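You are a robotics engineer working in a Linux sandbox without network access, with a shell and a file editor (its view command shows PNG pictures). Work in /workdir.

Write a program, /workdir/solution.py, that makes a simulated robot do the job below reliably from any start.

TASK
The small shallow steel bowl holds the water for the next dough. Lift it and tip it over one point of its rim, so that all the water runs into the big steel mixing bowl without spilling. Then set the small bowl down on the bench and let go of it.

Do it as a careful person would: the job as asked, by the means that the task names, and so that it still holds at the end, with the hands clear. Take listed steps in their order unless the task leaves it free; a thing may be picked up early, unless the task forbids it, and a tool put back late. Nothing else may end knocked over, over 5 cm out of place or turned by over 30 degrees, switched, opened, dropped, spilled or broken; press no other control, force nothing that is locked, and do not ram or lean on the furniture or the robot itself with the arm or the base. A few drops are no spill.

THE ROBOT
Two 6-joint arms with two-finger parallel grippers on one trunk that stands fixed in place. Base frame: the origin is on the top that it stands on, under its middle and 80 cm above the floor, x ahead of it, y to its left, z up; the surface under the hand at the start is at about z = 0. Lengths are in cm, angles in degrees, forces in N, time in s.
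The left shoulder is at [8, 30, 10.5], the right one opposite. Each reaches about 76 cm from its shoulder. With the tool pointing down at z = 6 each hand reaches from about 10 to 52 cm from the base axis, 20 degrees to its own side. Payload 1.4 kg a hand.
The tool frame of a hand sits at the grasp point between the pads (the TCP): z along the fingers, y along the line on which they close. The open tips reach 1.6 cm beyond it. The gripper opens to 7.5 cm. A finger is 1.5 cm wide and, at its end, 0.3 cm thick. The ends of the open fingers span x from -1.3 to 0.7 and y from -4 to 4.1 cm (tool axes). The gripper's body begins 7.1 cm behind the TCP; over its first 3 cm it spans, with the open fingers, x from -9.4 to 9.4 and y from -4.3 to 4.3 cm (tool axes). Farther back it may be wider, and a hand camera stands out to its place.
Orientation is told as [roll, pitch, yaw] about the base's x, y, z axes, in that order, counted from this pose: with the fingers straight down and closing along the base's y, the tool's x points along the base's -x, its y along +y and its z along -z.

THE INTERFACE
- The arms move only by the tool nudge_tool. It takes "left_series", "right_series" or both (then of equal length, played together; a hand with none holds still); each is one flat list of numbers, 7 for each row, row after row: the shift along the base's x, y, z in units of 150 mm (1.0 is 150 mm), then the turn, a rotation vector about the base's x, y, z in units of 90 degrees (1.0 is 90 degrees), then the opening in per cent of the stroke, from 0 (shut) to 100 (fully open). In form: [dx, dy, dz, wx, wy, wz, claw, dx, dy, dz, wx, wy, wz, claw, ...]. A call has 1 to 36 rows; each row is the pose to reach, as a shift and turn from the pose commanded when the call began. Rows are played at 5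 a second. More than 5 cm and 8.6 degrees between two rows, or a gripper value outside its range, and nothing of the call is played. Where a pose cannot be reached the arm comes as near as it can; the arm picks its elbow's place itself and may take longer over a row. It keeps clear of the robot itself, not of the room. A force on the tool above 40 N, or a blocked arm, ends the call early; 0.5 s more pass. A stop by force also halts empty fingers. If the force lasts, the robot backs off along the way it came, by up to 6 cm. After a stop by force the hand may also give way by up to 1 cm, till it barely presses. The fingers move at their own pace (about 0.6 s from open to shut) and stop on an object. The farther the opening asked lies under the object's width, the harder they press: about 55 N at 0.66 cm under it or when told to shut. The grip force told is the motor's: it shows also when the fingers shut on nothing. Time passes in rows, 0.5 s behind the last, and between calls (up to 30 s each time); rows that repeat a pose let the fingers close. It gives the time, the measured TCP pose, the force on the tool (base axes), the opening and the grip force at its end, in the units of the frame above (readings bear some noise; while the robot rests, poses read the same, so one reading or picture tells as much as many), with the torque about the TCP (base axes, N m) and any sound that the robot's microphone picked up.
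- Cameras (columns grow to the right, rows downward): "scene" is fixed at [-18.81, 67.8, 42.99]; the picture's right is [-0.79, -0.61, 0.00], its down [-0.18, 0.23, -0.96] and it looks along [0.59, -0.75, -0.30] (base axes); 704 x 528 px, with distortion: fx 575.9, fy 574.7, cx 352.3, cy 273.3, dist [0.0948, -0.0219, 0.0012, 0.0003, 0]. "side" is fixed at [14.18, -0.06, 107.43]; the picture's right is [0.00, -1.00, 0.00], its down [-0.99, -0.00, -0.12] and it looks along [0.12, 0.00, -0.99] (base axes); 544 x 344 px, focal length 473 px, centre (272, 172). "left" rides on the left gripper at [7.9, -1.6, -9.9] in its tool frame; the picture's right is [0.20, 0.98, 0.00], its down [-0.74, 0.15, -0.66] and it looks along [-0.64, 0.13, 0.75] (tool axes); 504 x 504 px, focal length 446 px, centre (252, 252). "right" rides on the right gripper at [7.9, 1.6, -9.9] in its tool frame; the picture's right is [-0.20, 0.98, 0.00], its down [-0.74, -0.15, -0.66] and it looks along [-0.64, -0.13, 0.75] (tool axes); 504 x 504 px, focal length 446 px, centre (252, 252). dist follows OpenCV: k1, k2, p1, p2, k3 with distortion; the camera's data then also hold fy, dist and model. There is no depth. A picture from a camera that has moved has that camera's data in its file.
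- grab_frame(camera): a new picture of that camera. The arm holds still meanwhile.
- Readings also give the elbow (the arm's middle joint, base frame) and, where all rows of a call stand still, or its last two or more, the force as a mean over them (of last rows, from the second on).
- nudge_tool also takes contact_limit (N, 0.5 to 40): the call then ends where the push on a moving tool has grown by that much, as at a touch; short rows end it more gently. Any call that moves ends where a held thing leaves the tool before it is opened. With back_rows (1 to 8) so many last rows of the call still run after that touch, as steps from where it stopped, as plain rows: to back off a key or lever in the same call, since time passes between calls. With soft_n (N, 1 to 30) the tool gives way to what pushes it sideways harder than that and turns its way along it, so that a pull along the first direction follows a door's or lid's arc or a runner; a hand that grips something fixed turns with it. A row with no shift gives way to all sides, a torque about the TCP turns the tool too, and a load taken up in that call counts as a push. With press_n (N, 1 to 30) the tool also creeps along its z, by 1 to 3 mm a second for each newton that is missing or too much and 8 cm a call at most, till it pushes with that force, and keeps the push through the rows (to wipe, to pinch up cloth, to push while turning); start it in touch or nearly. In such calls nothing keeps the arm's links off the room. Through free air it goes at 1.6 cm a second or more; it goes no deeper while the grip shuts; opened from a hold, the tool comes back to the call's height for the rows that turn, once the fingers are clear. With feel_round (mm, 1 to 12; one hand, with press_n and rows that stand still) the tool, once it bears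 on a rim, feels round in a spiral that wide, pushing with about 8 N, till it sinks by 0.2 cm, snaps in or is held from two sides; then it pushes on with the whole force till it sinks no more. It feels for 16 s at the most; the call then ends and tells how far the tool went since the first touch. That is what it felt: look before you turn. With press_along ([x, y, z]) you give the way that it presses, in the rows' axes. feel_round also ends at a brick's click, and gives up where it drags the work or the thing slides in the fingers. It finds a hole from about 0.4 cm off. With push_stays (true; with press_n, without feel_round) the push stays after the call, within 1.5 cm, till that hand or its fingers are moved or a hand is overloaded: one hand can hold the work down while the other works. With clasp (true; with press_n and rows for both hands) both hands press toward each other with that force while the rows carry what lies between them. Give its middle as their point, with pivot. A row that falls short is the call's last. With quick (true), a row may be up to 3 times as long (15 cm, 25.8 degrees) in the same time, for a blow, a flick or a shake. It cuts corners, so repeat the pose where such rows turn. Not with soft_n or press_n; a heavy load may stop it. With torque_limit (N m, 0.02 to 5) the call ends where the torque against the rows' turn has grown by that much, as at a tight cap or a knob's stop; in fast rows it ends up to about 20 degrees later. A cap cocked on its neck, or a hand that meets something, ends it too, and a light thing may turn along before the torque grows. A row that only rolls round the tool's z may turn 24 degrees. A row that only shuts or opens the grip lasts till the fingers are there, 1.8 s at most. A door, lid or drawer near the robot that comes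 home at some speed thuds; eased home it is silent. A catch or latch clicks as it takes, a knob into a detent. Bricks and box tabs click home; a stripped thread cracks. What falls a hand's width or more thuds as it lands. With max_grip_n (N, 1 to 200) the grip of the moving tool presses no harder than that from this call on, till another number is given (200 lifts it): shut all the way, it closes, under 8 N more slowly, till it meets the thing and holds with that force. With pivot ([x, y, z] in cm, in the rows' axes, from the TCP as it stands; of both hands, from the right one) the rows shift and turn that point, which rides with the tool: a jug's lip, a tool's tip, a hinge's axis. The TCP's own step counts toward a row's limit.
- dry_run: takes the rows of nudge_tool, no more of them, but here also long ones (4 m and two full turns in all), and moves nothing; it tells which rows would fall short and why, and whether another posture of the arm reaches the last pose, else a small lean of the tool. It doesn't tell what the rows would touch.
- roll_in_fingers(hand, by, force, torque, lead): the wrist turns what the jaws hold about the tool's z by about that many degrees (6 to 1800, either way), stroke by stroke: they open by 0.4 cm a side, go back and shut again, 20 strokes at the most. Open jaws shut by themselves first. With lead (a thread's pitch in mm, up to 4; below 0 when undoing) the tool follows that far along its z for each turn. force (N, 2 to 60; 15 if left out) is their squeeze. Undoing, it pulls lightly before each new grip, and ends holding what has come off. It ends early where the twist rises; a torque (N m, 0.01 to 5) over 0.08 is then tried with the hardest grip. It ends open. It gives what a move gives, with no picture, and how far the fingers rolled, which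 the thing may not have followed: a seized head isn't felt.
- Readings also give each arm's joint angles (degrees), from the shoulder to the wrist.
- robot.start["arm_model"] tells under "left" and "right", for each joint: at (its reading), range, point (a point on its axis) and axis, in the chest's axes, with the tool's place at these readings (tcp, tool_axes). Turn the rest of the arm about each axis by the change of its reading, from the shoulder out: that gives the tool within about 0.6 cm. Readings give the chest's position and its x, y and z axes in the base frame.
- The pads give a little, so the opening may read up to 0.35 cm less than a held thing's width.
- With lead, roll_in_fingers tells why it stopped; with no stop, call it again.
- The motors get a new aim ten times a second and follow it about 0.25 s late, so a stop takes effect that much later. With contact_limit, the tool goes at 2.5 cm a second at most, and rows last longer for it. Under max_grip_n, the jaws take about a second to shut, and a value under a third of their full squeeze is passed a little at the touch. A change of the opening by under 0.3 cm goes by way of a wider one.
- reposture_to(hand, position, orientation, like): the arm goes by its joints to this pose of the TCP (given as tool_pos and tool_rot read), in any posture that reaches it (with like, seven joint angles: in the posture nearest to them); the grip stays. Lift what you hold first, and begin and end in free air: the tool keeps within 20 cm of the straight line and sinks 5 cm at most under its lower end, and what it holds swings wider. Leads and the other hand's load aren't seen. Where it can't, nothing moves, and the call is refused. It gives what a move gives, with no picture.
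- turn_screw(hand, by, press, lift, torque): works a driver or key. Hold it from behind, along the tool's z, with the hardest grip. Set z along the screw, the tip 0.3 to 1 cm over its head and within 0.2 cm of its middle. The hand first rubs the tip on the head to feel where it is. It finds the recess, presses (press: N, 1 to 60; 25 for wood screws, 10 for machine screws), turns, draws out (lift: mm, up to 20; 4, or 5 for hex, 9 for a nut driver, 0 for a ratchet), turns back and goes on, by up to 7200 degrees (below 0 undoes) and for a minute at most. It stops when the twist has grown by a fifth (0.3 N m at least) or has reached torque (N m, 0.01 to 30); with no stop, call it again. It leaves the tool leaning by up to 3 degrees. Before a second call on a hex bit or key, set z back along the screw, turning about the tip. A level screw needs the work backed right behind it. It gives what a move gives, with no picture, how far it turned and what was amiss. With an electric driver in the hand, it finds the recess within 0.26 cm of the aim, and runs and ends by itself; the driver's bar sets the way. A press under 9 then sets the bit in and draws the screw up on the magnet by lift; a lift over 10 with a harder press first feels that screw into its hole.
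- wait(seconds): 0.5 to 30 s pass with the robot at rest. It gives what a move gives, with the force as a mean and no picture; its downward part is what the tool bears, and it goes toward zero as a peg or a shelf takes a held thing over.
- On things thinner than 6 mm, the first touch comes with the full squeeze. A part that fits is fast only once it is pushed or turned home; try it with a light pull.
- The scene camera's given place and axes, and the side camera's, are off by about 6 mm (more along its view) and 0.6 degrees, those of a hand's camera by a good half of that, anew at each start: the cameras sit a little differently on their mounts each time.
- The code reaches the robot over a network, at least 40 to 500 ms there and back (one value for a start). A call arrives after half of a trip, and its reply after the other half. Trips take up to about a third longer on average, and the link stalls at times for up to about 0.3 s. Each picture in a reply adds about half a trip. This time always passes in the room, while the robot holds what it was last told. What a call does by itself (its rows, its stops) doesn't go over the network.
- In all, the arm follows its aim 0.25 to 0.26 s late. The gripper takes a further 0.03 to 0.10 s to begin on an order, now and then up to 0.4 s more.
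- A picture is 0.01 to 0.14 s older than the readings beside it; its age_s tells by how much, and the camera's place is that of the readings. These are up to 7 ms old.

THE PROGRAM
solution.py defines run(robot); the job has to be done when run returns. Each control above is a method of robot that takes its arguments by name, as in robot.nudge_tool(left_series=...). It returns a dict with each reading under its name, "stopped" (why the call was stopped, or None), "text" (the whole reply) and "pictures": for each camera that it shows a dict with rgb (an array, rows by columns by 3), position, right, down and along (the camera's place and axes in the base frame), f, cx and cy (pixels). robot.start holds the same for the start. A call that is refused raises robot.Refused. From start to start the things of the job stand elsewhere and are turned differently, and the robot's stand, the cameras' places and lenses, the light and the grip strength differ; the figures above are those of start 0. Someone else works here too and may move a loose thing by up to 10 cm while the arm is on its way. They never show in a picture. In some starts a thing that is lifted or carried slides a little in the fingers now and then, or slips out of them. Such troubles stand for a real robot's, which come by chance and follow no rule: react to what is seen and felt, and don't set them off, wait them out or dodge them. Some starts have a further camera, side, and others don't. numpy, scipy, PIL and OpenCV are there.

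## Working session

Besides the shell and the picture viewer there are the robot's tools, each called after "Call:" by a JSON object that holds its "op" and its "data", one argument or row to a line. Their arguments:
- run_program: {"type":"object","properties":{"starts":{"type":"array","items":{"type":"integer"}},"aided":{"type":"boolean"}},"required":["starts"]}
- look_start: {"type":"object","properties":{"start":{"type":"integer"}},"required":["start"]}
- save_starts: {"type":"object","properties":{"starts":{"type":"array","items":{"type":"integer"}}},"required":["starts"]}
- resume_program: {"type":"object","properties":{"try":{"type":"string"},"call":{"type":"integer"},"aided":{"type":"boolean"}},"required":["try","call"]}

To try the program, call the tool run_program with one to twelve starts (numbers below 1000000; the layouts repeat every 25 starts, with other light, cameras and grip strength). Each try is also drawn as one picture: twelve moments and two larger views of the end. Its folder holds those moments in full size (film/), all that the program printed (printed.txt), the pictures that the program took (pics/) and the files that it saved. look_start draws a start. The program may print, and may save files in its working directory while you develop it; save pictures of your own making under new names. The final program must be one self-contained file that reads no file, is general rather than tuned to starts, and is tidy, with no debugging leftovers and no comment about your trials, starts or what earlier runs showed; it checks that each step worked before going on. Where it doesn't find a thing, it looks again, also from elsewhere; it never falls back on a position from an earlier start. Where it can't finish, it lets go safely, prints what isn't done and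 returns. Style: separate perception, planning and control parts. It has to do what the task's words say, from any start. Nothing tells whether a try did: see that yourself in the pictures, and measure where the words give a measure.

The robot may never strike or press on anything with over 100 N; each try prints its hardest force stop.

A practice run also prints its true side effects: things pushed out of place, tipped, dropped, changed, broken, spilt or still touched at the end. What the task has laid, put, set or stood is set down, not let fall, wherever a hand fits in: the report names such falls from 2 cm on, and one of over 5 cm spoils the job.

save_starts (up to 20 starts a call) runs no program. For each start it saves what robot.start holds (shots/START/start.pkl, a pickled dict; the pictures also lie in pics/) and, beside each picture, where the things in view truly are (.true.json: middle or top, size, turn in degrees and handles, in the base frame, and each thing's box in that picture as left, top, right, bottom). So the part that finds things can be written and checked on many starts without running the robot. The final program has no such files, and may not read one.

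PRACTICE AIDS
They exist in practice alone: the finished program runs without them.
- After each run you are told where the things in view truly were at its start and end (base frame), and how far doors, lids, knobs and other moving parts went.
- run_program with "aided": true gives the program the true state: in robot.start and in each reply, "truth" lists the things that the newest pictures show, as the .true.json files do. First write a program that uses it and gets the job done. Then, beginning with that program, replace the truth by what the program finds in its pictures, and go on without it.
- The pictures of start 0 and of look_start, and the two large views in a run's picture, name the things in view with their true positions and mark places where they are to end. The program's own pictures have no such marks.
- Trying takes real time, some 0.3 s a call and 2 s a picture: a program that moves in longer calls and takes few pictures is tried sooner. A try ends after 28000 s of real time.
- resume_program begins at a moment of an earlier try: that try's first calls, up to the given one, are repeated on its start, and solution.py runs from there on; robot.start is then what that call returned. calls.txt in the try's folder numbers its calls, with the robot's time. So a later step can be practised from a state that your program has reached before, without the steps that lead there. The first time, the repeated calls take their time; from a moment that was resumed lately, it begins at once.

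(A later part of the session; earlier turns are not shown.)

Call:
{"op": "run_program", "data": {
  "starts": [0,4,7,12],
  "aided": true
}}

```text
start 0: the program ran to its end; ended at 56 s after 33 calls; force stops 0; side effects: none; picture: runs/005_start0/film.png
truly, at the start (base frame, cm): small steel bowl middle [25.1, 23.5, 2.1], turned 38.0 degrees; steel mixing bowl middle [36.7, -7.1, 6.3], turned -143.0 degrees; open bag of flour middle [53.0, -43.0, 9.4], turned -98.0 degrees; sunflower oil bottle middle [59.0, 35.0, 13.7], turned -80.0 degrees; sponge middle [21.0, -37.0, 1.6]; lid middle [59.0, 35.0, 26.8], turned -80.0 degrees; bread bags box middle [41.0, 62.0, 12.0], turned -94.0 degrees; dial middle [19.0, 55.0, 4.8], turned to 0.0 degrees (shut 0.0, open 355.0); kitchen timer middle [19.0, 55.0, 1.7], turned -90.0 degrees
truly, at the end (base frame, cm): small steel bowl middle [25.5, 23.4, 2.1], turned 42.0 degrees; steel mixing bowl middle [36.7, -7.1, 6.3], turned -143.0 degrees; sponge middle [21.0, -37.0, 1.6]; open bag of flour middle [53.0, -43.0, 9.4], turned -98.0 degrees; dial middle [19.0, 55.0, 4.8], turned to 0.0 degrees (shut 0.0, open 355.0); kitchen timer middle [19.0, 55.0, 1.7], turned -90.0 degrees; sunflower oil bottle middle [59.0, 35.0, 13.7], turned -80.0 degrees; lid middle [59.0, 35.0, 26.8], turned -80.0 degrees; bread bags box middle [41.0, 62.0, 12.0], turned -94.0 degrees
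truly, parts that move: dial turns from 0 (shut) to 355 (open) degrees: 0 at the start, 0 to 0 on the way, 0 at the end
pic left] [('small', [26.6, 23.0, 16.2], 0), ('steel', [36.7, -7.1, 6.3], 0)]
  in hand [ 5.64 -0.   -0.79] [10.   9.9  0.7] 0.46
      [17 t25] [27.67, -10.17, 18.19] gap 0.45 F [-1.3, 4.9, -3.3]  
      [18 pic left] [('small', [32.0, -8.6, 16.8], 9), ('steel', [36.7, -7.1, 6.3], 0)]
  in hand [ 5.72  0.   -0.82] [10.1 10.3  0.4] 0.42
      [19 pic side] [('small', [32.0, -8.6, 16.8], 9), ('steel', [36.7, -7.1, 6.3], 0)]
big Rim(centre=array([36.46, -6.93, 12.74]), axis=array([-0.,  0.,  1.]), support=np.float64(0.875))
Pour(spot=array([37.69, -6.08,  0.  ]), heading=np.float64(-155.48793966390502), swivel=np.float64(30.0), lip_side=np.float64(0.0))
{'stopped': None, 'text': 'every row is in reach', 'every row is in reach': '', 'truth': [{'name': 'small steel bowl', 'centre': [32.0, -8.6, 16.9], 'size': [11.0, 10.7, 4.1], 'yaw': -23.0, 'tilt': 9, 'foot_top_z': [13.8, 19.9]}, {'name': 'steel mixing bowl', 'centre': [36.7, -7.1, 6.3], 'size': [26.0, 25.6, 12.5], 'yaw': -143.0, 'tilt': 0, 'foot_top_z': [0.0, 12.5]}, {'name': 'sponge', 'centre': [21.0, -37.0, 1.6], 'corners': [[25.3, -40.2, 0.3], [22.3, -31.8, 0.3], [16.7, -33.8, 1.7], [19.7, -42.2, 2.9]], 'top_z': 3.2}, {'name': 'open bag of flour', 'centre': [53.0, -43.0, 9.4], 'size': [12.1, 8.1, 18.8], 'yaw': -98.0, 'tilt': 0, 'foot_top_z': [0.0, 18.8]}], 'pictures': {}}
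      [21 t34] [38.4, -5.57, 25.71] gap 0.43 F [3.0, -3.4, 0.4]  
      [22 t36] [38.4, -5.56, 25.7] gap 0.43 F [2.5, -1.8, -0.2]  
      [23 pic left] [('small', [36.8, -6.8, 21.0], 91), ('steel', [36.7, -7.1, 6.3], 0)]
  in hand [ 5.83  0.   -0.72] [4.4 4.7 7.3] 0.46
      [24 t42] [27.2, -10.68, 18.43] gap 0.42 F [1.3, -4.6, 0.7]  
      [25 t46] [25.64, 18.02, 18.5] gap 0.42 F [1.3, -0.8, 0.9]  
      [26 t48] [25.27, 18.43, 7.49] gap 0.42 F [-0.8, -0.8, 0.9]  
      [27 pic left] [('small', [25.1, 23.1, 5.6], 1), ('steel', [36.7, -7.1, 6.3], 0)]
  in hand [ 6.02  0.   -0.79] [ 9.5 10.5 10.3] 0.47
      [28 t50] [25.58, 18.17, 3.91] gap 0.42 F [0.4, 2.4, 1.4]  
      [29 t52] [25.64, 18.22, 3.92] gap 3.01 F [-0.1, -2.0, 0.2]  
      [30 t54] [25.66, 18.17, 7.25] gap 3.01 F [0.1, 0.3, -2.0]  
      [31 t56] [25.03, 20.94, 11.44] gap 3.01 F [-2.6, 2.6, -1.7]  
      [32 pic left] [('small', [25.5, 23.4, 2.1], 0), ('steel', [36.7, -7.1, 6.3], 0)]
end Rim(centre=array([26.76, 24.52,  4.26]), axis=array([ 0.  , -0.05,  1.  ]), support=np.float64(0.75))
      [33 pic side] [('small', [25.5, 23.4, 2.1], 0), ('steel', [36.7, -7.1, 6.3], 0)]

start 4: the program ran to its end; ended at 77 s after 34 calls; force stops 0; side effects: none; picture: runs/005_start4/film.png
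truly, at the start (base frame, cm): small steel bowl middle [35.0, 24.9, 2.1], turned -130.0 degrees; steel mixing bowl middle [29.5, -15.9, 6.5], turned -155.0 degrees; sunflower oil bottle middle [59.0, 30.0, 13.7], turned -80.0 degrees; open bag of flour middle [53.0, -48.0, 9.4], turned -98.0 degrees; lid middle [59.0, 30.0, 26.8], turned -80.0 degrees; sponge middle [21.0, -42.0, 1.6]; bread bags box middle [41.0, 57.0, 12.0], turned -94.0 degrees; dial middle [19.0, 50.0, 4.8], turned to 0.0 degrees (shut 0.0, open 355.0)
truly, at the end (base frame, cm): small steel bowl middle [38.5, 26.6, 2.1], turned -180.0 degrees; steel mixing bowl middle [29.8, -16.0, 6.3], turned -155.0 degrees; sponge middle [21.0, -42.0, 1.6]; sunflower oil bottle middle [59.0, 30.0, 13.7], turned -80.0 degrees; open bag of flour middle [53.0, -48.0, 9.4], turned -98.0 degrees; lid middle [59.0, 30.0, 26.8], turned -80.0 degrees; dial middle [19.0, 50.0, 4.8], turned to 0.0 degrees (shut 0.0, open 355.0); bread bags box middle [41.0, 57.0, 12.0], turned -94.0 degrees
truly, parts that move: dial turns from 0 (shut) to 355 (open) degrees: 0 at the start, 0 to 0 on the way, 0 at the end
, 18.45] gap 0.27 F [0.9, -0.8, -3.8]  
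      [17 pic left] [('small', [35.7, 24.8, 15.7], 3), ('steel', [29.8, -16.0, 6.3], 0)]
  in hand [ 5.08  0.   -0.59] [1.2 0.2 2.8] 0.38
      [18 t36] [20.04, -15.88, 18.66] gap 0.23 F [0.2, -1.1, 0.3]  
      [19 pic left] [('small', [26.4, -15.8, 14.7], 3), ('steel', [29.8, -16.0, 6.3], 0)]
held bowl not seen
      [20 pic side] [('small', [26.4, -15.8, 14.7], 3), ('steel', [29.8, -16.0, 6.3], 0)]
big Rim(centre=array([ 29.03, -15.52,  12.76]), axis=array([0., 0., 1.]), support=np.float64(0.8333333333333334))
Pour(spot=array([ 30.35, -14.85,   0.  ]), heading=np.float64(-183.17717704208235), swivel=np.float64(30.0), lip_side=np.float64(20.0))
{'stopped': None, 'text': 'every row is in reach', 'every row is in reach': '', 'truth': [{'name': 'small steel bowl', 'centre': [26.4, -15.8, 14.7], 'size': [11.0, 10.7, 4.1], 'yaw': 85.0, 'tilt': 3, 'foot_top_z': [12.3, 17.1]}, {'name': 'steel mixing bowl', 'centre': [29.8, -16.0, 6.3], 'size': [26.0, 25.6, 12.5], 'yaw': -155.0, 'tilt': 0, 'foot_top_z': [0.0, 12.5]}, {'name': 'sponge', 'centre': [21.0, -42.0, 1.6], 'corners': [[25.3, -45.2, 0.3], [22.3, -36.8, 0.3], [16.7, -38.8, 1.7], [19.7, -47.2, 2.9]], 'top_z': 3.2}, {'name': 'open bag of flour', 'centre': [53.0, -48.0, 9.4], 'size': [12.1, 8.1, 18.8], 'yaw': -98.0, 'tilt': 0, 'foot_top_z': [0.0, 18.8]}], 'pictures': {}}
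      [22 t47] [30.16, -13.02, 24.76] gap 0.19 F [-1.0, -0.2, 1.6]  
      [23 t50] [30.17, -13.01, 24.74] gap 0.19 F [0.0, 0.1, -0.1]  
      [24 pic left] [('small', [30.6, -16.9, 18.6], 100), ('steel', [29.8, -16.0, 6.3], 0)]
held bowl not seen
      [25 t57] [19.82, -16.05, 18.31] gap 0.19 F [0.4, -4.7, 1.0]  
      [26 t62] [31.78, 21.53, 18.84] gap 0.19 F [1.2, -0.9, 0.1]  
      [27 t66] [37.6, 19.64, 6.96] gap 0.19 F [-1.7, 0.9, -1.3]  
      [28 pic left] [('small', [37.9, 25.7, 4.2], 4), ('steel', [29.8, -16.0, 6.3], 0)]
held bowl not seen
      [29 t69] [37.9, 20.24, 4.48] gap 0.22 F [-2.9, -2.4, 11.5]  
      [30 t71] [37.56, 20.0, 3.73] gap 3.03 F [1.6, -1.7, 1.3]  
      [31 t73] [37.73, 19.91, 7.11] gap 3.03 F [-0.9, 0.6, -1.9]  
      [32 t75] [36.37, 21.36, 10.96] gap 3.03 F [0.6, -0.1, -1.1]  
      [33 pic left] [('small', [38.5, 26.6, 2.1], 0), ('steel', [29.8, -16.0, 6.3], 0)]
end Rim(centre=array([39.26, 26.14,  4.22]), axis=array([-0.07,  0.03,  1.  ]), support=np.float64(0.9333333333333333))
      [34 pic side] [('small', [38.5, 26.6, 2.1], 0), ('steel', [29.8, -16.0, 6.3], 0)]

start 7: the program ran to its end; ended at 61 s after 34 calls; force stops 0; side effects: none; picture: runs/005_start7/film.png
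truly, at the start (base frame, cm): small steel bowl middle [21.6, 24.9, 2.1], turned -54.0 degrees; steel mixing bowl middle [25.4, -6.9, 6.3], turned -160.0 degrees; open bag of flour middle [53.0, -43.0, 9.4], turned -98.0 degrees; sunflower oil bottle middle [59.0, 35.0, 13.7], turned -80.0 degrees; sponge middle [21.0, -37.0, 1.6]; lid middle [59.0, 35.0, 26.8], turned -80.0 degrees; bread bags box middle [41.0, 62.0, 12.0], turned -94.0 degrees; dial middle [19.0, 55.0, 4.8], turned to 0.0 degrees (shut 0.0, open 355.0); kitchen timer middle [19.0, 55.0, 1.7], turned -90.0 degrees
truly, at the end (base frame, cm): small steel bowl middle [22.0, 24.5, 2.1], turned -71.0 degrees; steel mixing bowl middle [25.4, -6.9, 6.3], turned -160.0 degrees; sponge middle [21.0, -37.0, 1.6]; open bag of flour middle [53.0, -43.0, 9.4], turned -98.0 degrees; dial middle [19.0, 55.0, 4.8], turned to 0.0 degrees (shut 0.0, open 355.0); kitchen timer middle [19.0, 55.0, 1.7], turned -90.0 degrees; sunflower oil bottle middle [59.0, 35.0, 13.7], turned -80.0 degrees; lid middle [59.0, 35.0, 26.8], turned -80.0 degrees
truly, parts that move: dial turns from 0 (shut) to 355 (open) degrees: 0 at the start, 0 to 0 on the way, 0 at the end
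 22.2, 15.5], 4), ('steel', [25.4, -6.9, 6.3], 0)]
  in hand [ 5.42 -0.    0.54] [-5.3  2.4  1. ] 0.32
      [18 t28] [15.71, -9.25, 19.69] gap 0.19 F [1.1, 4.3, -3.2]  
      [19 pic left] [('small', [22.2, -7.7, 15.7], 5), ('steel', [25.4, -6.9, 6.3], 0)]
  in hand [5.53 0.   1.01] [-5.8  0.4 11.9] 0.48
      [20 pic side] [('small', [22.2, -7.7, 15.7], 5), ('steel', [25.4, -6.9, 6.3], 0)]
big Rim(centre=array([24.63, -6.27, 13.65]), axis=array([-0., -0.,  1.]), support=np.float64(0.7333333333333333))
Pour(spot=array([25.7 , -5.25,  0.  ]), heading=np.float64(-167.86005123986243), swivel=np.float64(30.0), lip_side=np.float64(20.0))
{'stopped': None, 'text': 'every row is in reach', 'every row is in reach': '', 'truth': [{'name': 'small steel bowl', 'centre': [22.2, -7.7, 15.7], 'size': [11.0, 10.7, 4.1], 'yaw': -159.0, 'tilt': 5, 'foot_top_z': [13.1, 18.4]}, {'name': 'steel mixing bowl', 'centre': [25.4, -6.9, 6.3], 'size': [26.0, 25.6, 12.5], 'yaw': -160.0, 'tilt': 0, 'foot_top_z': [0.0, 12.5]}, {'name': 'sponge', 'centre': [21.0, -37.0, 1.6], 'corners': [[25.3, -40.2, 0.3], [22.3, -31.8, 0.3], [16.7, -33.8, 1.7], [19.7, -42.2, 2.9]], 'top_z': 3.2}, {'name': 'open bag of flour', 'centre': [53.0, -43.0, 9.4], 'size': [12.1, 8.1, 18.8], 'yaw': -98.0, 'tilt': 0, 'foot_top_z': [0.0, 18.8]}], 'pictures': {}}
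      [22 t37] [25.6, -1.93, 24.83] gap 0.16 F [-0.5, -0.9, 0.8]  
      [23 t40] [25.6, -1.93, 24.81] gap 0.16 F [-0.7, -0.4, 0.5]  
      [24 pic left] [('small', [25.6, -5.8, 18.4], 96), ('steel', [25.4, -6.9, 6.3], 0)]
  in hand [5.52 0.   1.13] [-6.1 -1.1 13.9] 0.56
      [25 t46] [15.43, -9.28, 20.2] gap 0.16 F [0.9, -6.4, 2.7]  
      [26 t50] [21.67, 19.13, 20.43] gap 0.16 F [-0.3, -1.0, 1.6]  
      [27 t54] [22.0, 17.91, 8.88] gap 0.16 F [-1.5, 1.9, -0.2]  
      [28 pic left] [('small', [21.9, 24.4, 5.8], 4), ('steel', [25.4, -6.9, 6.3], 0)]
  in hand [ 5.74 -0.    1.07] [-6.6  0.2 12.9] 0.49
      [29 t56] [22.06, 17.77, 5.32] gap 0.16 F [-0.6, 1.2, 1.0]  
      [30 t58] [22.06, 17.85, 5.25] gap 2.96 F [0.1, -1.4, -1.2]  
      [31 t59] [22.06, 17.86, 8.78] gap 2.96 F [-0.1, 0.0, -1.5]  
      [32 t61] [21.39, 20.28, 11.03] gap 2.96 F [0.0, -1.6, 0.1]  
      [33 pic left] [('small', [22.0, 24.5, 2.1], 0), ('steel', [25.4, -6.9, 6.3], 0)]
end Rim(centre=array([22.74, 23.37,  3.93]), axis=array([-0.05,  0.04,  1.  ]), support=np.float64(0.7583333333333333))
      [34 pic side] [('small', [22.0, 24.5, 2.1], 0), ('steel', [25.4, -6.9, 6.3], 0)]

start 12: the program ran to its end; ended at 68 s after 34 calls; force stops 0; side effects: none; picture: runs/005_start12/film.png
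truly, at the start (base frame, cm): small steel bowl middle [38.0, 34.4, 2.1], turned 136.0 degrees; steel mixing bowl middle [21.1, -2.7, 6.3], turned 172.0 degrees; open bag of flour middle [53.0, -33.0, 9.4], turned -98.0 degrees; sponge middle [21.0, -27.0, 1.6]; sunflower oil bottle middle [59.0, 45.0, 13.7], turned -80.0 degrees
truly, at the end (base frame, cm): small steel bowl middle [38.2, 34.5, 2.1], turned 133.0 degrees; steel mixing bowl middle [21.1, -2.7, 6.3], turned 172.0 degrees; open bag of flour middle [53.0, -33.0, 9.4], turned -98.0 degrees; sponge middle [21.0, -27.0, 1.6]; sunflower oil bottle middle [59.0, 45.0, 13.7], turned -80.0 degrees; bread bags box middle [41.0, 72.0, 12.0], turned -94.0 degrees
mall', [36.3, 34.2, 17.9], 2), ('steel', [21.1, -2.7, 6.3], 0)]
  in hand [ 5.35 -0.    0.33] [ 4.1 -1.7  3.3] 0.46
      [18 t32] [30.25, 2.4, 19.44] gap 0.24 F [1.4, 0.9, 0.2]  
      [19 pic left] [('small', [25.7, -1.5, 17.1], 6), ('steel', [21.1, -2.7, 6.3], 0)]
  in hand [ 5.39 -0.    0.34] [ 8.4 -2.3  1.8] 0.42
      [20 pic side] [('small', [25.7, -1.5, 17.1], 6), ('steel', [21.1, -2.7, 6.3], 0)]
big Rim(centre=array([21.53, -2.32, 13.26]), axis=array([-0.,  0.,  1.]), support=np.float64(0.8333333333333334))
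Pour(spot=array([20.07, -2.45,  0.  ]), heading=np.float64(25.709936261473786), swivel=np.float64(-60.0), lip_side=np.float64(-0.0))
{'stopped': None, 'text': 'every row is in reach', 'every row is in reach': '', 'truth': [{'name': 'small steel bowl', 'centre': [25.7, -1.5, 17.1], 'size': [11.0, 10.7, 4.1], 'yaw': 22.0, 'tilt': 6, 'foot_top_z': [14.3, 19.8]}, {'name': 'steel mixing bowl', 'centre': [21.1, -2.7, 6.3], 'size': [26.0, 25.6, 12.5], 'yaw': 172.0, 'tilt': 0, 'foot_top_z': [0.0, 12.5]}, {'name': 'open bag of flour', 'centre': [53.0, -33.0, 9.4], 'size': [12.1, 8.1, 18.8], 'yaw': -98.0, 'tilt': 0, 'foot_top_z': [0.0, 18.8]}, {'name': 'sponge', 'centre': [21.0, -27.0, 1.6], 'corners': [[25.3, -30.2, 0.3], [22.3, -21.8, 0.3], [16.7, -23.8, 1.7], [19.7, -32.2, 2.9]], 'top_z': 3.2}], 'pictures': {}}
      [22 t41] [18.17, -1.5, 24.88] gap 0.22 F [0.5, -0.1, 1.7]  
      [23 t44] [18.17, -1.51, 24.86] gap 0.22 F [0.6, 1.1, 0.9]  
      [24 pic left] [('small', [19.2, -4.1, 20.6], 103), ('steel', [21.1, -2.7, 6.3], 0)]
  in hand [ 5.3 -0.   0.3] [ 7.3 -2.   2.7] 0.42
      [25 t51] [29.73, 2.42, 19.64] gap 0.2 F [3.6, -2.1, 0.6]  
      [26 t57] [33.48, 37.82, 19.42] gap 0.2 F [-0.8, -0.5, -1.7]  
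      [27 t59] [33.17, 36.66, 7.06] gap 0.2 F [0.5, 1.4, 0.1]  
      [28 pic left] [('small', [37.6, 34.0, 5.2], 1), ('steel', [21.1, -2.7, 6.3], 0)]
  in hand [5.33 0.   0.45] [ 8.5 -1.7  5.5] 0.45
      [29 t62] [33.54, 37.0, 3.91] gap 0.2 F [0.0, -1.0, 2.7]  
      [30 t64] [33.51, 37.05, 3.75] gap 3.01 F [1.2, 0.2, 0.2]  
      [31 t66] [33.72, 36.99, 7.12] gap 3.01 F [-0.5, 0.0, -2.5]  
      [32 t67] [33.98, 35.0, 10.04] gap 3.01 F [-1.1, -1.8, -2.3]  
      [33 pic left] [('small', [38.2, 34.5, 2.1], 0), ('steel', [21.1, -2.7, 6.3], 0)]
end Rim(centre=array([37.12, 33.47,  3.95]), axis=array([ 0.06, -0.01,  1.  ]), support=np.float64(0.7083333333333334))
      [34 pic side] [('small', [38.2, 34.5, 2.1], 0), ('steel', [21.1, -2.7, 6.3], 0)]
```

```bash
cd /workdir && ls && ls runs && cat src/a_head.py src/b_perc.py
```

```text
ex1.py
ex2.py
lib.py
mk.sh
mont.py
pics
runs
shots
solution.py
src
start0
summ.py
t1.py
t2.py
t3.py
t4.py
t5.py
t6.py
t7.py
th.py
tp.py
v
003_start5
004_start5
005_start0
005_start12
005_start4
005_start7
"""Pour the water from the small steel bowl into the mixing bowl, then set the small bowl down.

The left hand pinches the small bowl's wall, carries it level over the mixing bowl, tips it about
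one point of its rim and puts it back. Lengths are in cm and angles in degrees, in the base frame.
"""
from dataclasses import dataclass, replace

import cv2
import numpy as np
from scipy.ndimage import map_coordinates, maximum_filter
from scipy.spatial.transform import Rotation

# ------------------------------------------------------------------------------------------------
# Geometry
# ------------------------------------------------------------------------------------------------

UP = np.array([0.0, 0.0, 1.0])
FLAT = np.array([1.0, 1.0, 0.0])
FINGERS_DOWN = np.diag([-1.0, 1.0, -1.0])


@dataclass(frozen=True)
class Shape:
    """A round bowl: the outer radius of its rim, and the rim's height over its foot."""
    radius: float
    height: float


SMALL = Shape(5.5, 4.1)
BIG = Shape(13.0, 12.5)
WALL_FLARE = 18.0  # how far the small bowl's wall leans outward


def unit(v):
    return v / np.linalg.norm(v, axis=-1, keepdims=True)


def turn(rotvec):
    return Rotation.from_rotvec(rotvec, degrees=True).as_matrix()


def rotvec_of(matrix):
    return Rotation.from_matrix(matrix).as_rotvec(degrees=True)


def turn_onto(a, b):
    """The shortest turn that takes the unit vector a to b."""
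    axis = np.cross(a, b)
    sine = np.linalg.norm(axis)
    return turn(axis / max(sine, 1e-9) * np.degrees(np.arctan2(sine, a @ b)))


def angle_between(a, b):
    return np.degrees(np.arccos(np.clip(a @ b, -1, 1)))


def bearing(v):
    return np.degrees(np.arctan2(v[..., 1], v[..., 0]))


def flat_distance(a, b):
    return np.linalg.norm((a - b)[..., :2], axis=-1)


@dataclass(frozen=True)
class Pose:
    p: np.ndarray
    R: np.ndarray

    def __matmul__(self, other):
        return Pose(self.p + self.R @ other.p, self.R @ other.R)

    def inverse(self):
        return Pose(-self.R.T @ self.p, self.R.T)

    def shifted(self, by):
        return Pose(self.p + by, self.R)

    def toward(self, other, share):
        return Pose(self.p + share * (other.p - self.p),
                    turn(share * rotvec_of(other.R @ self.R.T)) @ self.R)

    def gap_to(self, other):
        """The distance and the angle to another pose."""
        return np.linalg.norm(other.p - self.p), np.linalg.norm(rotvec_of(other.R @ self.R.T))


def tool_pose(reply, hand):
    angles = Rotation.from_euler("xyz", reply[hand + "_tool_rot"], degrees=True)
    return Pose(np.array(reply[hand + "_tool_pos"], float), angles.as_matrix() @ FINGERS_DOWN)


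# ------------------------------------------------------------------------------------------------
# Perception: bowls are found by fitting their rim, a circle of known size, to the picture's edges
# ------------------------------------------------------------------------------------------------

RIM_ANGLES = np.linspace(0, 2 * np.pi, 120, endpoint=False)


@dataclass(frozen=True)
class Rim:
    """A rim's centre and axis, and the share of its length that lay on edges in the picture."""
    centre: np.ndarray
    axis: np.ndarray
    support: float = 0.0


class View:
    """One picture, its camera and its brightness gradient."""

    def __init__(self, picture):
        self.camera = picture
        self.position = np.asarray(picture["position"], float)
        self.axes = np.array([picture["right"], picture["down"], picture["along"]], float)
        self.rgb = np.asarray(picture["rgb"], np.float32)
        grey = cv2.GaussianBlur(self.rgb.mean(axis=2), (0, 0), 0.9)
        self.gx = cv2.Sobel(grey, cv2.CV_32F, 1, 0, scale=1 / 8)
        self.gy = cv2.Sobel(grey, cv2.CV_32F, 0, 1, scale=1 / 8)
        self.faint = max(1.5, 3 * float(np.median(np.hypot(self.gx, self.gy))))

    def project(self, points):
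        cam = self.camera
        local = (points - self.position) @ self.axes.T
        depth = np.maximum(local[..., 2], 0.1)
        x, y = np.clip(local[..., 0] / depth, -2, 2), np.clip(local[..., 1] / depth, -2, 2)
        if cam.get("dist") is not None:
            k1, k2, p1, p2, k3 = cam["dist"][:5]
            r2 = np.minimum(x * x + y * y, 1.0)
            gain = 1 + r2 * (k1 + r2 * (k2 + r2 * k3))
            x, y = (x * gain + 2 * p1 * x * y + p2 * (r2 + 2 * x * x),
                    y * gain + p1 * (r2 + 2 * y * y) + 2 * p2 * x * y)
        return np.stack([cam["f"] * x + cam["cx"], cam.get("fy", cam["f"]) * y + cam["cy"]], -1)

    def sample(self, image, pixels):
        return map_coordinates(image, [pixels[..., 1] - 0.5, pixels[..., 0] - 0.5], order=1)

    def edge_strength(self, pixels, normals):
        """How steeply the picture darkens along the normals, where its edge runs across them."""
        gx, gy = self.sample(self.gx, pixels), self.sample(self.gy, pixels)
        across = -(gx * normals[..., 0] + gy * normals[..., 1])
        return across * (across / (np.hypot(gx, gy) + 1e-6)) ** 8 / self.faint


def rim_points(centre, axis, radius, angles=RIM_ANGLES):
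    ring = np.stack([np.cos(angles), np.sin(angles), 0 * angles], -1)
    return centre + radius * ring @ turn_onto(UP, axis).T


def outward_normals(outline):
    tangent = np.roll(outline, -1, axis=-2) - np.roll(outline, 1, axis=-2)
    normals = np.stack([tangent[..., 1], -tangent[..., 0]], -1)
    normals /= np.linalg.norm(normals, axis=-1, keepdims=True) + 1e-9
    spokes = outline - outline.mean(axis=-2, keepdims=True)
    return normals * np.sign((normals * spokes).sum(axis=(-1, -2), keepdims=True))


def fit_rim(view, shape, guess, place_sd, tilt_sd, reaches, backlit=False):
    """Pull a guessed rim onto the edges within so many pixels of it.

    The guess is trusted to place_sd (cm along x, y, z) and tilt_sd (degrees). A rim is brighter
    than what lies outside it, unless it is backlit by a wall.
    """
    frame = turn_onto(UP, guess.axis)
    ring = rim_points(np.zeros(3), guess.axis, shape.radius)
    scale = np.r_[np.broadcast_to(place_sd, 3), tilt_sd, tilt_sd]

    def lean(state):
        return turn(frame[:, :2] @ (state * scale)[3:])

    def outline(state):
        return view.project(guess.centre + (state * scale)[:3] + ring @ lean(state).T)

    state = np.zeros(5)
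    for reach in reaches:
        pixels = outline(state)
        normals = outward_normals(pixels)
        steps = np.linspace(-reach, reach, min(8 * reach, 48) + 1)
        probes = pixels[:, None] + steps[:, None] * normals[:, None]
        strength = view.edge_strength(probes, normals[:, None])
        if backlit:
            strength = np.maximum(strength, -0.6 * strength)
        best = np.argmax(strength * np.exp(-0.5 * (steps / reach) ** 2), axis=1)
        index = np.arange(len(best))
        edges = probes[index, best]
        seen = (strength[index, best] > 1) & (best > 0) & (best < len(steps) - 1)
        slopes = np.stack([((outline(state + 0.01 * d) - pixels) * normals).sum(1) / 0.01
                           for d in np.eye(5)], 1)
        for width in np.maximum(0.6, reach * np.array([0.5, 0.3, 0.2, 0.15])):
            miss = ((edges - outline(state)) * normals).sum(1)
            weight = seen / (1 + (miss / width) ** 2) ** 2 / (2 * width) ** 2
            state = state + np.linalg.solve(slopes.T @ (slopes * weight[:, None]) + np.eye(5),
                                            slopes.T @ (weight * miss) - state)
    miss = ((edges - outline(state)) * normals).sum(1)
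    support = np.mean(seen & (np.abs(miss) < 1.0))
    return Rim(guess.centre + (state * scale)[:3], lean(state) @ guess.axis, support)


def rim_candidates(view, shape, places, step, count):
    """The places of a grid (rows by columns by 3) whose level rim lies best on edges."""
    centres = places.reshape(-1, 3)
    ring = rim_points(np.zeros(3), UP, shape.radius, RIM_ANGLES[::3])
    outlines = view.project(centres[:, None] + ring)
    normals = outward_normals(outlines)
    sectors = 12
    sector = np.round(np.arctan2(normals[..., 1], normals[..., 0]) * sectors / (2 * np.pi))
    distance = np.linalg.norm(centres.mean(axis=0) - view.position)
    slack = max(1.0, 0.5 * step * view.camera["f"] / distance)
    steepness = np.hypot(view.gx, view.gy) + 1e-6
    score = np.zeros(sector.shape)
    for k in range(sectors):
        angle = 2 * np.pi * k / sectors
        facing = np.maximum(-(view.gx * np.cos(angle) + view.gy * np.sin(angle)) / steepness, 0)
        edges = (facing ** 8 * np.minimum(steepness / (4 * view.faint), 1)).astype(np.float32)
        edges = cv2.dilate(edges, np.ones((2 * int(slack) + 1,) * 2, np.uint8))
        chosen = sector % sectors == k
        score[chosen] = view.sample(cv2.GaussianBlur(edges, (0, 0), slack / 2), outlines[chosen])
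    score = score.mean(axis=1).reshape(places.shape[:2])
    peaks = np.flatnonzero((score == maximum_filter(score, 3)) & (score > 0.1))
    return centres[peaks[np.argsort(-score.ravel()[peaks])[:count]]]


def bench_grid(shape, low, high, step):
    x, y = np.meshgrid(np.arange(low[0], high[0], step), np.arange(low[1], high[1], step))
    return np.stack([x, y, np.full_like(x, shape.height)], -1)


def find_standing(view, shape, low, high, step, tilt_sd, allowed=lambda centre: True):
    """The best-supported rim of a bowl that stands on the bench within a box, or None."""
    best = None
    for centre in rim_candidates(view, shape, bench_grid(shape, low, high, step), step, 10):
        reach = int(max(5, 1.5 * step * view.camera["f"] / np.linalg.norm(centre - view.position)))
        reaches = (reach, max(4, 2 * reach // 3), max(3, reach // 3), 3, 2)
        rim = fit_rim(view, shape, Rim(centre, UP), (3.0, 3.0, 1.0), tilt_sd, reaches)
        plausible = (abs(rim.centre[2] - shape.height) < 4.0
                     and angle_between(rim.axis, UP) < 4 * tilt_sd and allowed(rim.centre))
        if plausible and (best is None or rim.support > best.support):
            best = rim
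    return best


def find_held(view, tool, last):
    """The held small bowl's rim, given its last known one; it may have slid about the fingers."""
    best = None
    for slide in ((0, 0, 0), (0, 7, 0), (0, -7, 0), (7, 0, 0), (-7, 0, 0), (0, 15, 0), (0, -15, 0)):
        R = turn(tool.R @ slide)
        guess = Rim(tool.p + R @ (last.centre - tool.p), R @ last.axis)
        rim = fit_rim(view, SMALL, guess, 0.6, 5.0, (24, 14, 7, 3, 2), backlit=True)
        if best is None or rim.support > best.support + 0.04:
            best = rim
    return best


BENCH = (np.array([5.0, -45.0]), np.array([60.0, 62.0]))  # where the bowls are looked for


class Eyes:
    """Takes pictures and finds the bowls in them. What is not seen well enough comes as None."""

    def __init__(self, robot):
        self.robot = robot
        self.fixed = [name for name in ("side", "scene") if name in robot.start["pictures"]]

    def view(self, camera):
        return View(self.robot.grab_frame(camera=camera)["pictures"][camera])

    def survey(self, shape, sure, allowed):
        """A standing bowl in the fixed cameras; the second is asked if the first is not sure."""
        best = None
        for camera in self.fixed:
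            rim = find_standing(self.view(camera), shape, *BENCH, 0.8, 0.7, allowed)
            if rim and (best is None or rim.support > best.support):
                best = rim
            if best and best.support >= sure:
                break
        return best

    def big_bowl(self):
        rim = self.survey(BIG, 0.6, lambda centre: True)
        return rim if rim and rim.support >= 0.4 else None

    def small_bowl(self, big):
        rim = self.survey(SMALL, 0.75, lambda centre: flat_distance(centre, big) > BIG.radius + 2)
        return rim if rim and rim.support >= 0.55 else None

    def small_bowl_near(self, place, span):
        """The standing small bowl in the left hand's camera, within span of a place."""
        rim = find_standing(self.view("left"), SMALL, place - span, place + span, 0.5, 3.0)
        return rim if rim and rim.support >= 0.38 else None

    def held_bowl(self, tool, last):
        rim = find_held(self.view("left"), tool, last)
        return rim if rim.support >= 0.3 else None
```

```bash
cd /workdir && cat src/c_plan.py src/d_ctrl.py
```

```text
# ------------------------------------------------------------------------------------------------
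# Planning: poses are built round the small bowl and rated by joint range and clearance
# ------------------------------------------------------------------------------------------------

GRIP_DEPTH = 0.25  # of the TCP under the rim
HOVER = 3.5  # of the hand over its gripping place, before and after gripping
CARRY_HEIGHT = BIG.height + SMALL.height + 2.5  # of the small bowl's rim
POUR_HEIGHT = BIG.height + 2.0  # of the lip, once the bowl is steep
FULL_TILT = 100.0

# Balls that cover the hand (x, y, z in the tool frame, and radius): the camera, its stalk, the
# fingertips, the fingers' roots and the motors.
HAND_BALLS = np.array([
    (8.7, -1.6, -10.7, 2.0), (4.0, -0.8, -11.5, 1.0), (0.0, 0.0, -1.0, 2.0),
    (0.0, 4.0, -7.5, 1.5), (0.0, -4.0, -7.5, 1.5), (-8.0, 3.5, -7.5, 1.5), (-8.0, -3.5, -7.5, 1.5),
    (-4.4, 0.0, -11.0, 4.0), (-4.4, 0.0, -17.0, 3.5), (-9.0, 0.0, -20.0, 4.0)])
LINK_RADIUS = 4.0
MAST = (np.zeros(3), np.array([-5.0, 0.0, 40.0]))
DEGREES_PER_CM = 6.0  # a cm of clearance counts as much as this much spare joint range
AMPLE_ROOM = 22.0


class Kinematics:
    """One arm's joints, from the model that the robot gives. Works on many poses at once."""

    def __init__(self, start, hand):
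        model = start["arm_model"][hand]
        used = np.linalg.norm(model["axis"], axis=1) > 0.5
        chest = Pose(np.array(start["chest position"]), np.array(start["chest axes"]).T)
        self.axes = unit(np.array(model["axis"])[used]) @ chest.R.T
        self.points = np.array(model["point"])[used] @ chest.R.T + chest.p
        self.rest = np.array(model["at"])[used]
        self.low, self.high = np.array(model["range"])[used].T
        self.tool = tool_pose(start, hand)
        self.base = self.points[0] * FLAT

    def forward(self, joints):
        """The tool's positions and axes, and each joint's point and axis."""
        R, p = np.tile(np.eye(3), (len(joints), 1, 1)), np.zeros((len(joints), 3))
        points, axes = [], []
        for axis, point, angle in zip(self.axes, self.points, (joints - self.rest).T):
            points.append(R @ point + p)
            axes.append(R @ axis)
            R = R @ turn(np.outer(angle, axis))
            p = points[-1] - R @ point
        return R @ self.tool.p + p, R @ self.tool.R, np.stack(points, 1), np.stack(axes, 1)

    def solve(self, poses):
        """Joint angles for the poses, and the range left to the nearest stop (< 0: no reach)."""
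        goal_p, goal_R = np.array([x.p for x in poses]), np.array([x.R for x in poses])
        swing = bearing(goal_p - self.base) - bearing(self.tool.p - self.base)
        joints = np.tile(self.rest, (len(poses), 1))
        joints[:, 0] += swing * self.axes[0, 2]
        joints[:, 1:4] = 0.0, 110.0, 30.0
        for _ in range(25):
            p, R, points, axes = self.forward(joints)
            twist = np.radians(rotvec_of(goal_R @ R.transpose(0, 2, 1)))
            miss = np.hstack([goal_p - p, 20 * twist])
            slopes = np.concatenate([np.cross(axes, p[:, None] - points), 20 * axes], axis=2)
            step = np.degrees(np.linalg.solve(slopes @ slopes.transpose(0, 2, 1) + np.eye(6),
                                              slopes @ miss[..., None])[..., 0])
            step /= np.maximum(1, np.abs(step).max(axis=1, keepdims=True) / 25)
            joints = np.clip(joints + step, self.low, self.high)
        spare = np.minimum(joints - self.low, self.high - joints).min(axis=1)
        miss = np.linalg.norm(miss, axis=1)
        return joints, np.where(miss < 0.1, spare, -5 - miss)


def segment_distance(points, a, b):
    share = np.clip(((points - a) * (b - a)).sum(-1) / ((b - a) ** 2).sum(-1), 0, 1)
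    return np.linalg.norm(points - a - share[..., None] * (b - a), axis=-1)


def big_bowl_distance(points, big):
    outside = flat_distance(points, big) - BIG.radius
    return np.hypot(np.maximum(outside, 0), np.maximum(points[..., 2] - BIG.height, 0))


def level_frame(centre, heading):
    """The frame of a level small bowl: at its rim's centre, with x toward the fingers."""
    return Pose(np.asarray(centre, float), turn(heading * UP))


@dataclass(frozen=True)
class Grip:
    """A pinch on the small bowl's wall, the wrist leaning along the rim toward its camera."""
    side: int  # 1 with the bowl on the hand's right, -1 on its left
    lean: float
    heading: float = 0.0

    def hold(self):
        """The tool in the bowl's frame."""
        flare = turn([0, WALL_FLARE, 0])
        axes = flare @ turn(-90 * self.side * UP) @ FINGERS_DOWN @ turn([0, -self.lean, 0])
        return Pose(np.array([SMALL.radius - 0.1, 0, 0]) - GRIP_DEPTH * flare[:, 2], axes)

    def lookout(self, centre):
        """A tool pose on the way to the grip, from which the hand's camera sees the whole bowl."""
        upright = replace(self, lean=15.0).hold().shifted([-2.0, self.side, 7.0])
        return level_frame(centre, self.heading) @ upright


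@dataclass(frozen=True)
class Pour:
    """Tipping about one point of the rim, the lip, while the bowl swivels to spare the wrist."""
    spot: np.ndarray
    heading: float
    swivel: float
    lip_side: float  # how far round the rim the lip lies from the point opposite the fingers

    def bowl(self, tilt):
        lip = self.spot + UP * np.interp(tilt, [0, 70], [CARRY_HEIGHT, POUR_HEIGHT])
        heading = self.heading + self.lip_side + self.swivel * tilt / FULL_TILT
        tipped = Pose(lip, turn(heading * UP) @ turn([0, -tilt, 0]))
        return tipped @ Pose(np.array([SMALL.radius, 0, 0]), turn(-self.lip_side * UP))


class Planner:
    """Each choice comes as a list of (rating, choice) within reach, the best first."""

    def __init__(self, kinematics):
        self.arm = kinematics

    def room(self, routes, big):
        """For each list of tool poses, its least spare joint range or clearance, in degrees."""
        joints, spare = self.arm.solve([pose for route in routes for pose in route])
        p, R, points, _ = self.arm.forward(joints)
        hand = p[:, None] + HAND_BALLS[:, :3] @ R.transpose(0, 2, 1)
        shoulder, elbow, wrist = (points[:, i:i + 1] for i in (1, 2, 3))
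        own = np.minimum(segment_distance(hand, shoulder, elbow) + 1.0,
                         segment_distance(hand, self.arm.base, shoulder))
        own = (own - HAND_BALLS[:, 3] - LINK_RADIUS).min(axis=1)
        balls = np.hstack([hand, elbow + np.linspace(0, 1, 5)[:, None] * (wrist - elbow)])
        others = np.minimum.reduce([big_bowl_distance(balls, big), balls[..., 2] + 2.0,
                                    segment_distance(balls, *MAST) - LINK_RADIUS])
        others = (others - np.r_[HAND_BALLS[:, 3], [LINK_RADIUS] * 5]).min(axis=1)
        room = np.minimum(spare, DEGREES_PER_CM * np.minimum(own, others))
        return room.reshape(len(routes), -1).min(axis=1)

    @staticmethod
    def ranked(choices, room, costs):
        ratings = np.minimum(room, AMPLE_ROOM + 0.2 * (room - AMPLE_ROOM)) - costs
        return [(ratings[i], choices[i]) for i in np.argsort(-ratings) if room[i] > 1.0]

    def swing(self, start, goal):
        """A path between two poses that bends round the arm's base, as a function of its share."""
        base = self.arm.base
        angle = (bearing(goal.p - base) - bearing(start.p - base) + 180) % 360 - 180

        def about_base(degrees):
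            R = turn(degrees * UP)
            return Pose(base - R @ base, R)

        unswung = about_base(-angle) @ goal
        return lambda share: about_base(share * angle) @ start.toward(unswung, share)

    def samples(self, start, goal, count=5):
        path = self.swing(start, goal)
        return [path(share) for share in np.linspace(0, 1, count + 1)[1:]]

    def grips(self, small, big):
        """Ways to take the small bowl that also allow the pour.

        Other things stand at the bench's margins, so the wrist had better stay between the arm's
        base and the two bowls.
        """
        outward = np.cross(UP, unit((small - self.arm.base) * FLAT))
        outward *= -np.sign(outward @ (big - small))
        found = []
        for side in (1, -1):
            for lean, lean_cost in ((35.0, 0.0), (25.0, 4.0), (45.0, 6.0)):
                pours = self.pours(big, Grip(side, lean).hold())
                if not pours:
                    continue
                headings = bearing(self.arm.base - small) - side * np.arange(0, 160, 7.5)
                grips = [Grip(side, lean, heading) for heading in headings]
                grasps = [level_frame(small, grip.heading) @ grip.hold() for grip in grips]
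                room = self.room([[x, x.shifted(2 * HOVER * UP)] for x in grasps], big)
                lookouts = self.room([[grip.lookout(small)] for grip in grips], big)
                room = np.minimum(room, 3 * lookouts)
                wrists = np.array([x.p + x.R @ HAND_BALLS[-2, :3] for x in grasps])
                stray = np.maximum((wrists - small) @ outward - 8.0, 0)
                costs = lean_cost + 1.2 * stray + 0.5 * (AMPLE_ROOM - pours[0][0])
                found += self.ranked(grips, room, costs)
        return sorted(found, key=lambda item: -item[0])

    def pours(self, big, hold):
        """Ways to pour, with the lip a little past the middle: water also drips from the foot."""
        side = np.sign(hold.R[0, 1])
        away = unit((big - self.arm.base) * FLAT)
        pours, costs = [], []
        for short in (0.0, 2.0, 4.0):
            for heading in bearing(away) + side * np.arange(75, 181, 15):
                for swivel in -side * np.array([30.0, 60.0, 90.0]):
                    for lip_side in -side * np.array([0.0, 20.0]):
                        outflow = -turn((heading + lip_side + swivel / 3) * UP)[:, 0]
                        spot = big * FLAT + 1.5 * outflow - short * away
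                        pours.append(Pour(spot, heading, swivel, lip_side))
                        costs.append(2.5 * short + abs(swivel) / 60)
        tilts = (0, 20, 45, 72, FULL_TILT)
        room = self.room([[pour.bowl(tilt) @ hold for tilt in tilts] for pour in pours], big)
        return self.ranked(pours, room, np.array(costs))

    def stopovers(self, low, high, hold, big):
        """Places for the held bowl at carrying height, between its poses low and high."""
        base, side = self.arm.base, np.sign(hold.R[0, 1])
        stops, routes, costs = [], [], []
        for reach in (22.0, 26.0, 30.0, 34.0):
            for shift in (-15.0, 0.0, 15.0):
                away = bearing(low.p - base) + shift
                centre = base + reach * turn(away * UP)[:, 0] + CARRY_HEIGHT * UP
                for heading in (90.0, 110.0, 130.0, 150.0):
                    stop = level_frame(centre, away + side * heading)
                    stops.append(stop)
                    routes.append(self.samples(low, stop) + self.samples(stop, high))
                    costs.append(0.5 * flat_distance(centre, low.p))
        room = self.room([[bowl @ hold for bowl in route] for route in routes], big)
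        centres = np.array([[bowl.p for bowl in route[:5]] for route in routes])
        gaps = big_bowl_distance(centres - 2.0 * UP, big).min(axis=1) - SMALL.radius
        return self.ranked(stops, np.minimum(room, DEGREES_PER_CM * gaps), np.array(costs))


# ------------------------------------------------------------------------------------------------
# Control: smooth moves from rest to rest
# ------------------------------------------------------------------------------------------------

ROWS_PER_SECOND = 5
MOST_ROWS = 36
ROW_SHIFT, ROW_TURN = 4.5, 8.0  # the most that one row may move
NARROW = 40.0  # opening, per cent, with which one finger fits into the small bowl
EMPTY_GAP = 0.12  # shut fingers that read less hold nothing


class Trouble(Exception):
    """A step did not work."""


class Hand:
    def __init__(self, robot, name):
        self.robot, self.name = robot, name
        self.reading = robot.start
        self.opening = 100.0

    @property
    def pose(self):
        return tool_pose(self.reading, self.name)

    @property
    def pinching(self):
        return self.opening == 0 and self.reading[self.name + "_finger_gap"] > EMPTY_GAP

    def rows(self, poses):
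        """Rows from the measured pose on, so that the joints' sag does not add up."""
        now = self.pose
        rows = [[*(x.p - now.p) / 15, *rotvec_of(x.R @ now.R.T) / 90, self.opening] for x in poses]
        return {self.name + "_series": np.ravel(rows).tolist()}

    def play(self, poses, **limits):
        self.reading = self.robot.nudge_tool(**self.rows(poses), **limits)
        if self.reading["stopped"]:
            raise Trouble(f"the {self.name} arm was stopped ({self.reading['stopped']})")

    def follow(self, path, speed, turn_rate, **limits):
        """Run along path(0..1) at these mean rates (cm/s, degrees/s), easing in and out."""
        probes = [path(share) for share in np.linspace(0, 1, 21)]
        length, angle = np.sum([a.gap_to(b) for a, b in zip(probes, probes[1:])], axis=0)
        fewest = 1.3 * np.pi / 2 * max(length / ROW_SHIFT, angle / ROW_TURN)
        if fewest > MOST_ROWS:
            self.follow(lambda share: path(share / 2), speed, turn_rate, **limits)
            self.follow(lambda share: path(0.5 + share / 2), speed, turn_rate, **limits)
            return
        wanted = ROWS_PER_SECOND * max(length / speed, angle / turn_rate)
        count = int(np.clip(np.ceil(max(wanted, fewest)), 3, MOST_ROWS))
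        shares = (1 - np.cos(np.linspace(0, np.pi, count + 1)[1:])) / 2
        offset = probes[0].inverse() @ self.pose
        self.play([(path(s) @ offset).toward(path(s), s) for s in shares], **limits)
        distance, angle = self.pose.gap_to(probes[-1])
        if distance > 2.0 or angle > 6.0:
            raise Trouble(f"the {self.name} arm fell short by {distance:.1f} cm, {angle:.0f} deg")

    def move_to(self, goal, speed=10.0, turn_rate=25.0, **limits):
        start = self.pose
        self.follow(lambda share: start.toward(goal, share), speed, turn_rate, **limits)

    def set_opening(self, opening, rows=3):
        self.opening = opening
        self.play([self.pose] * rows)
```

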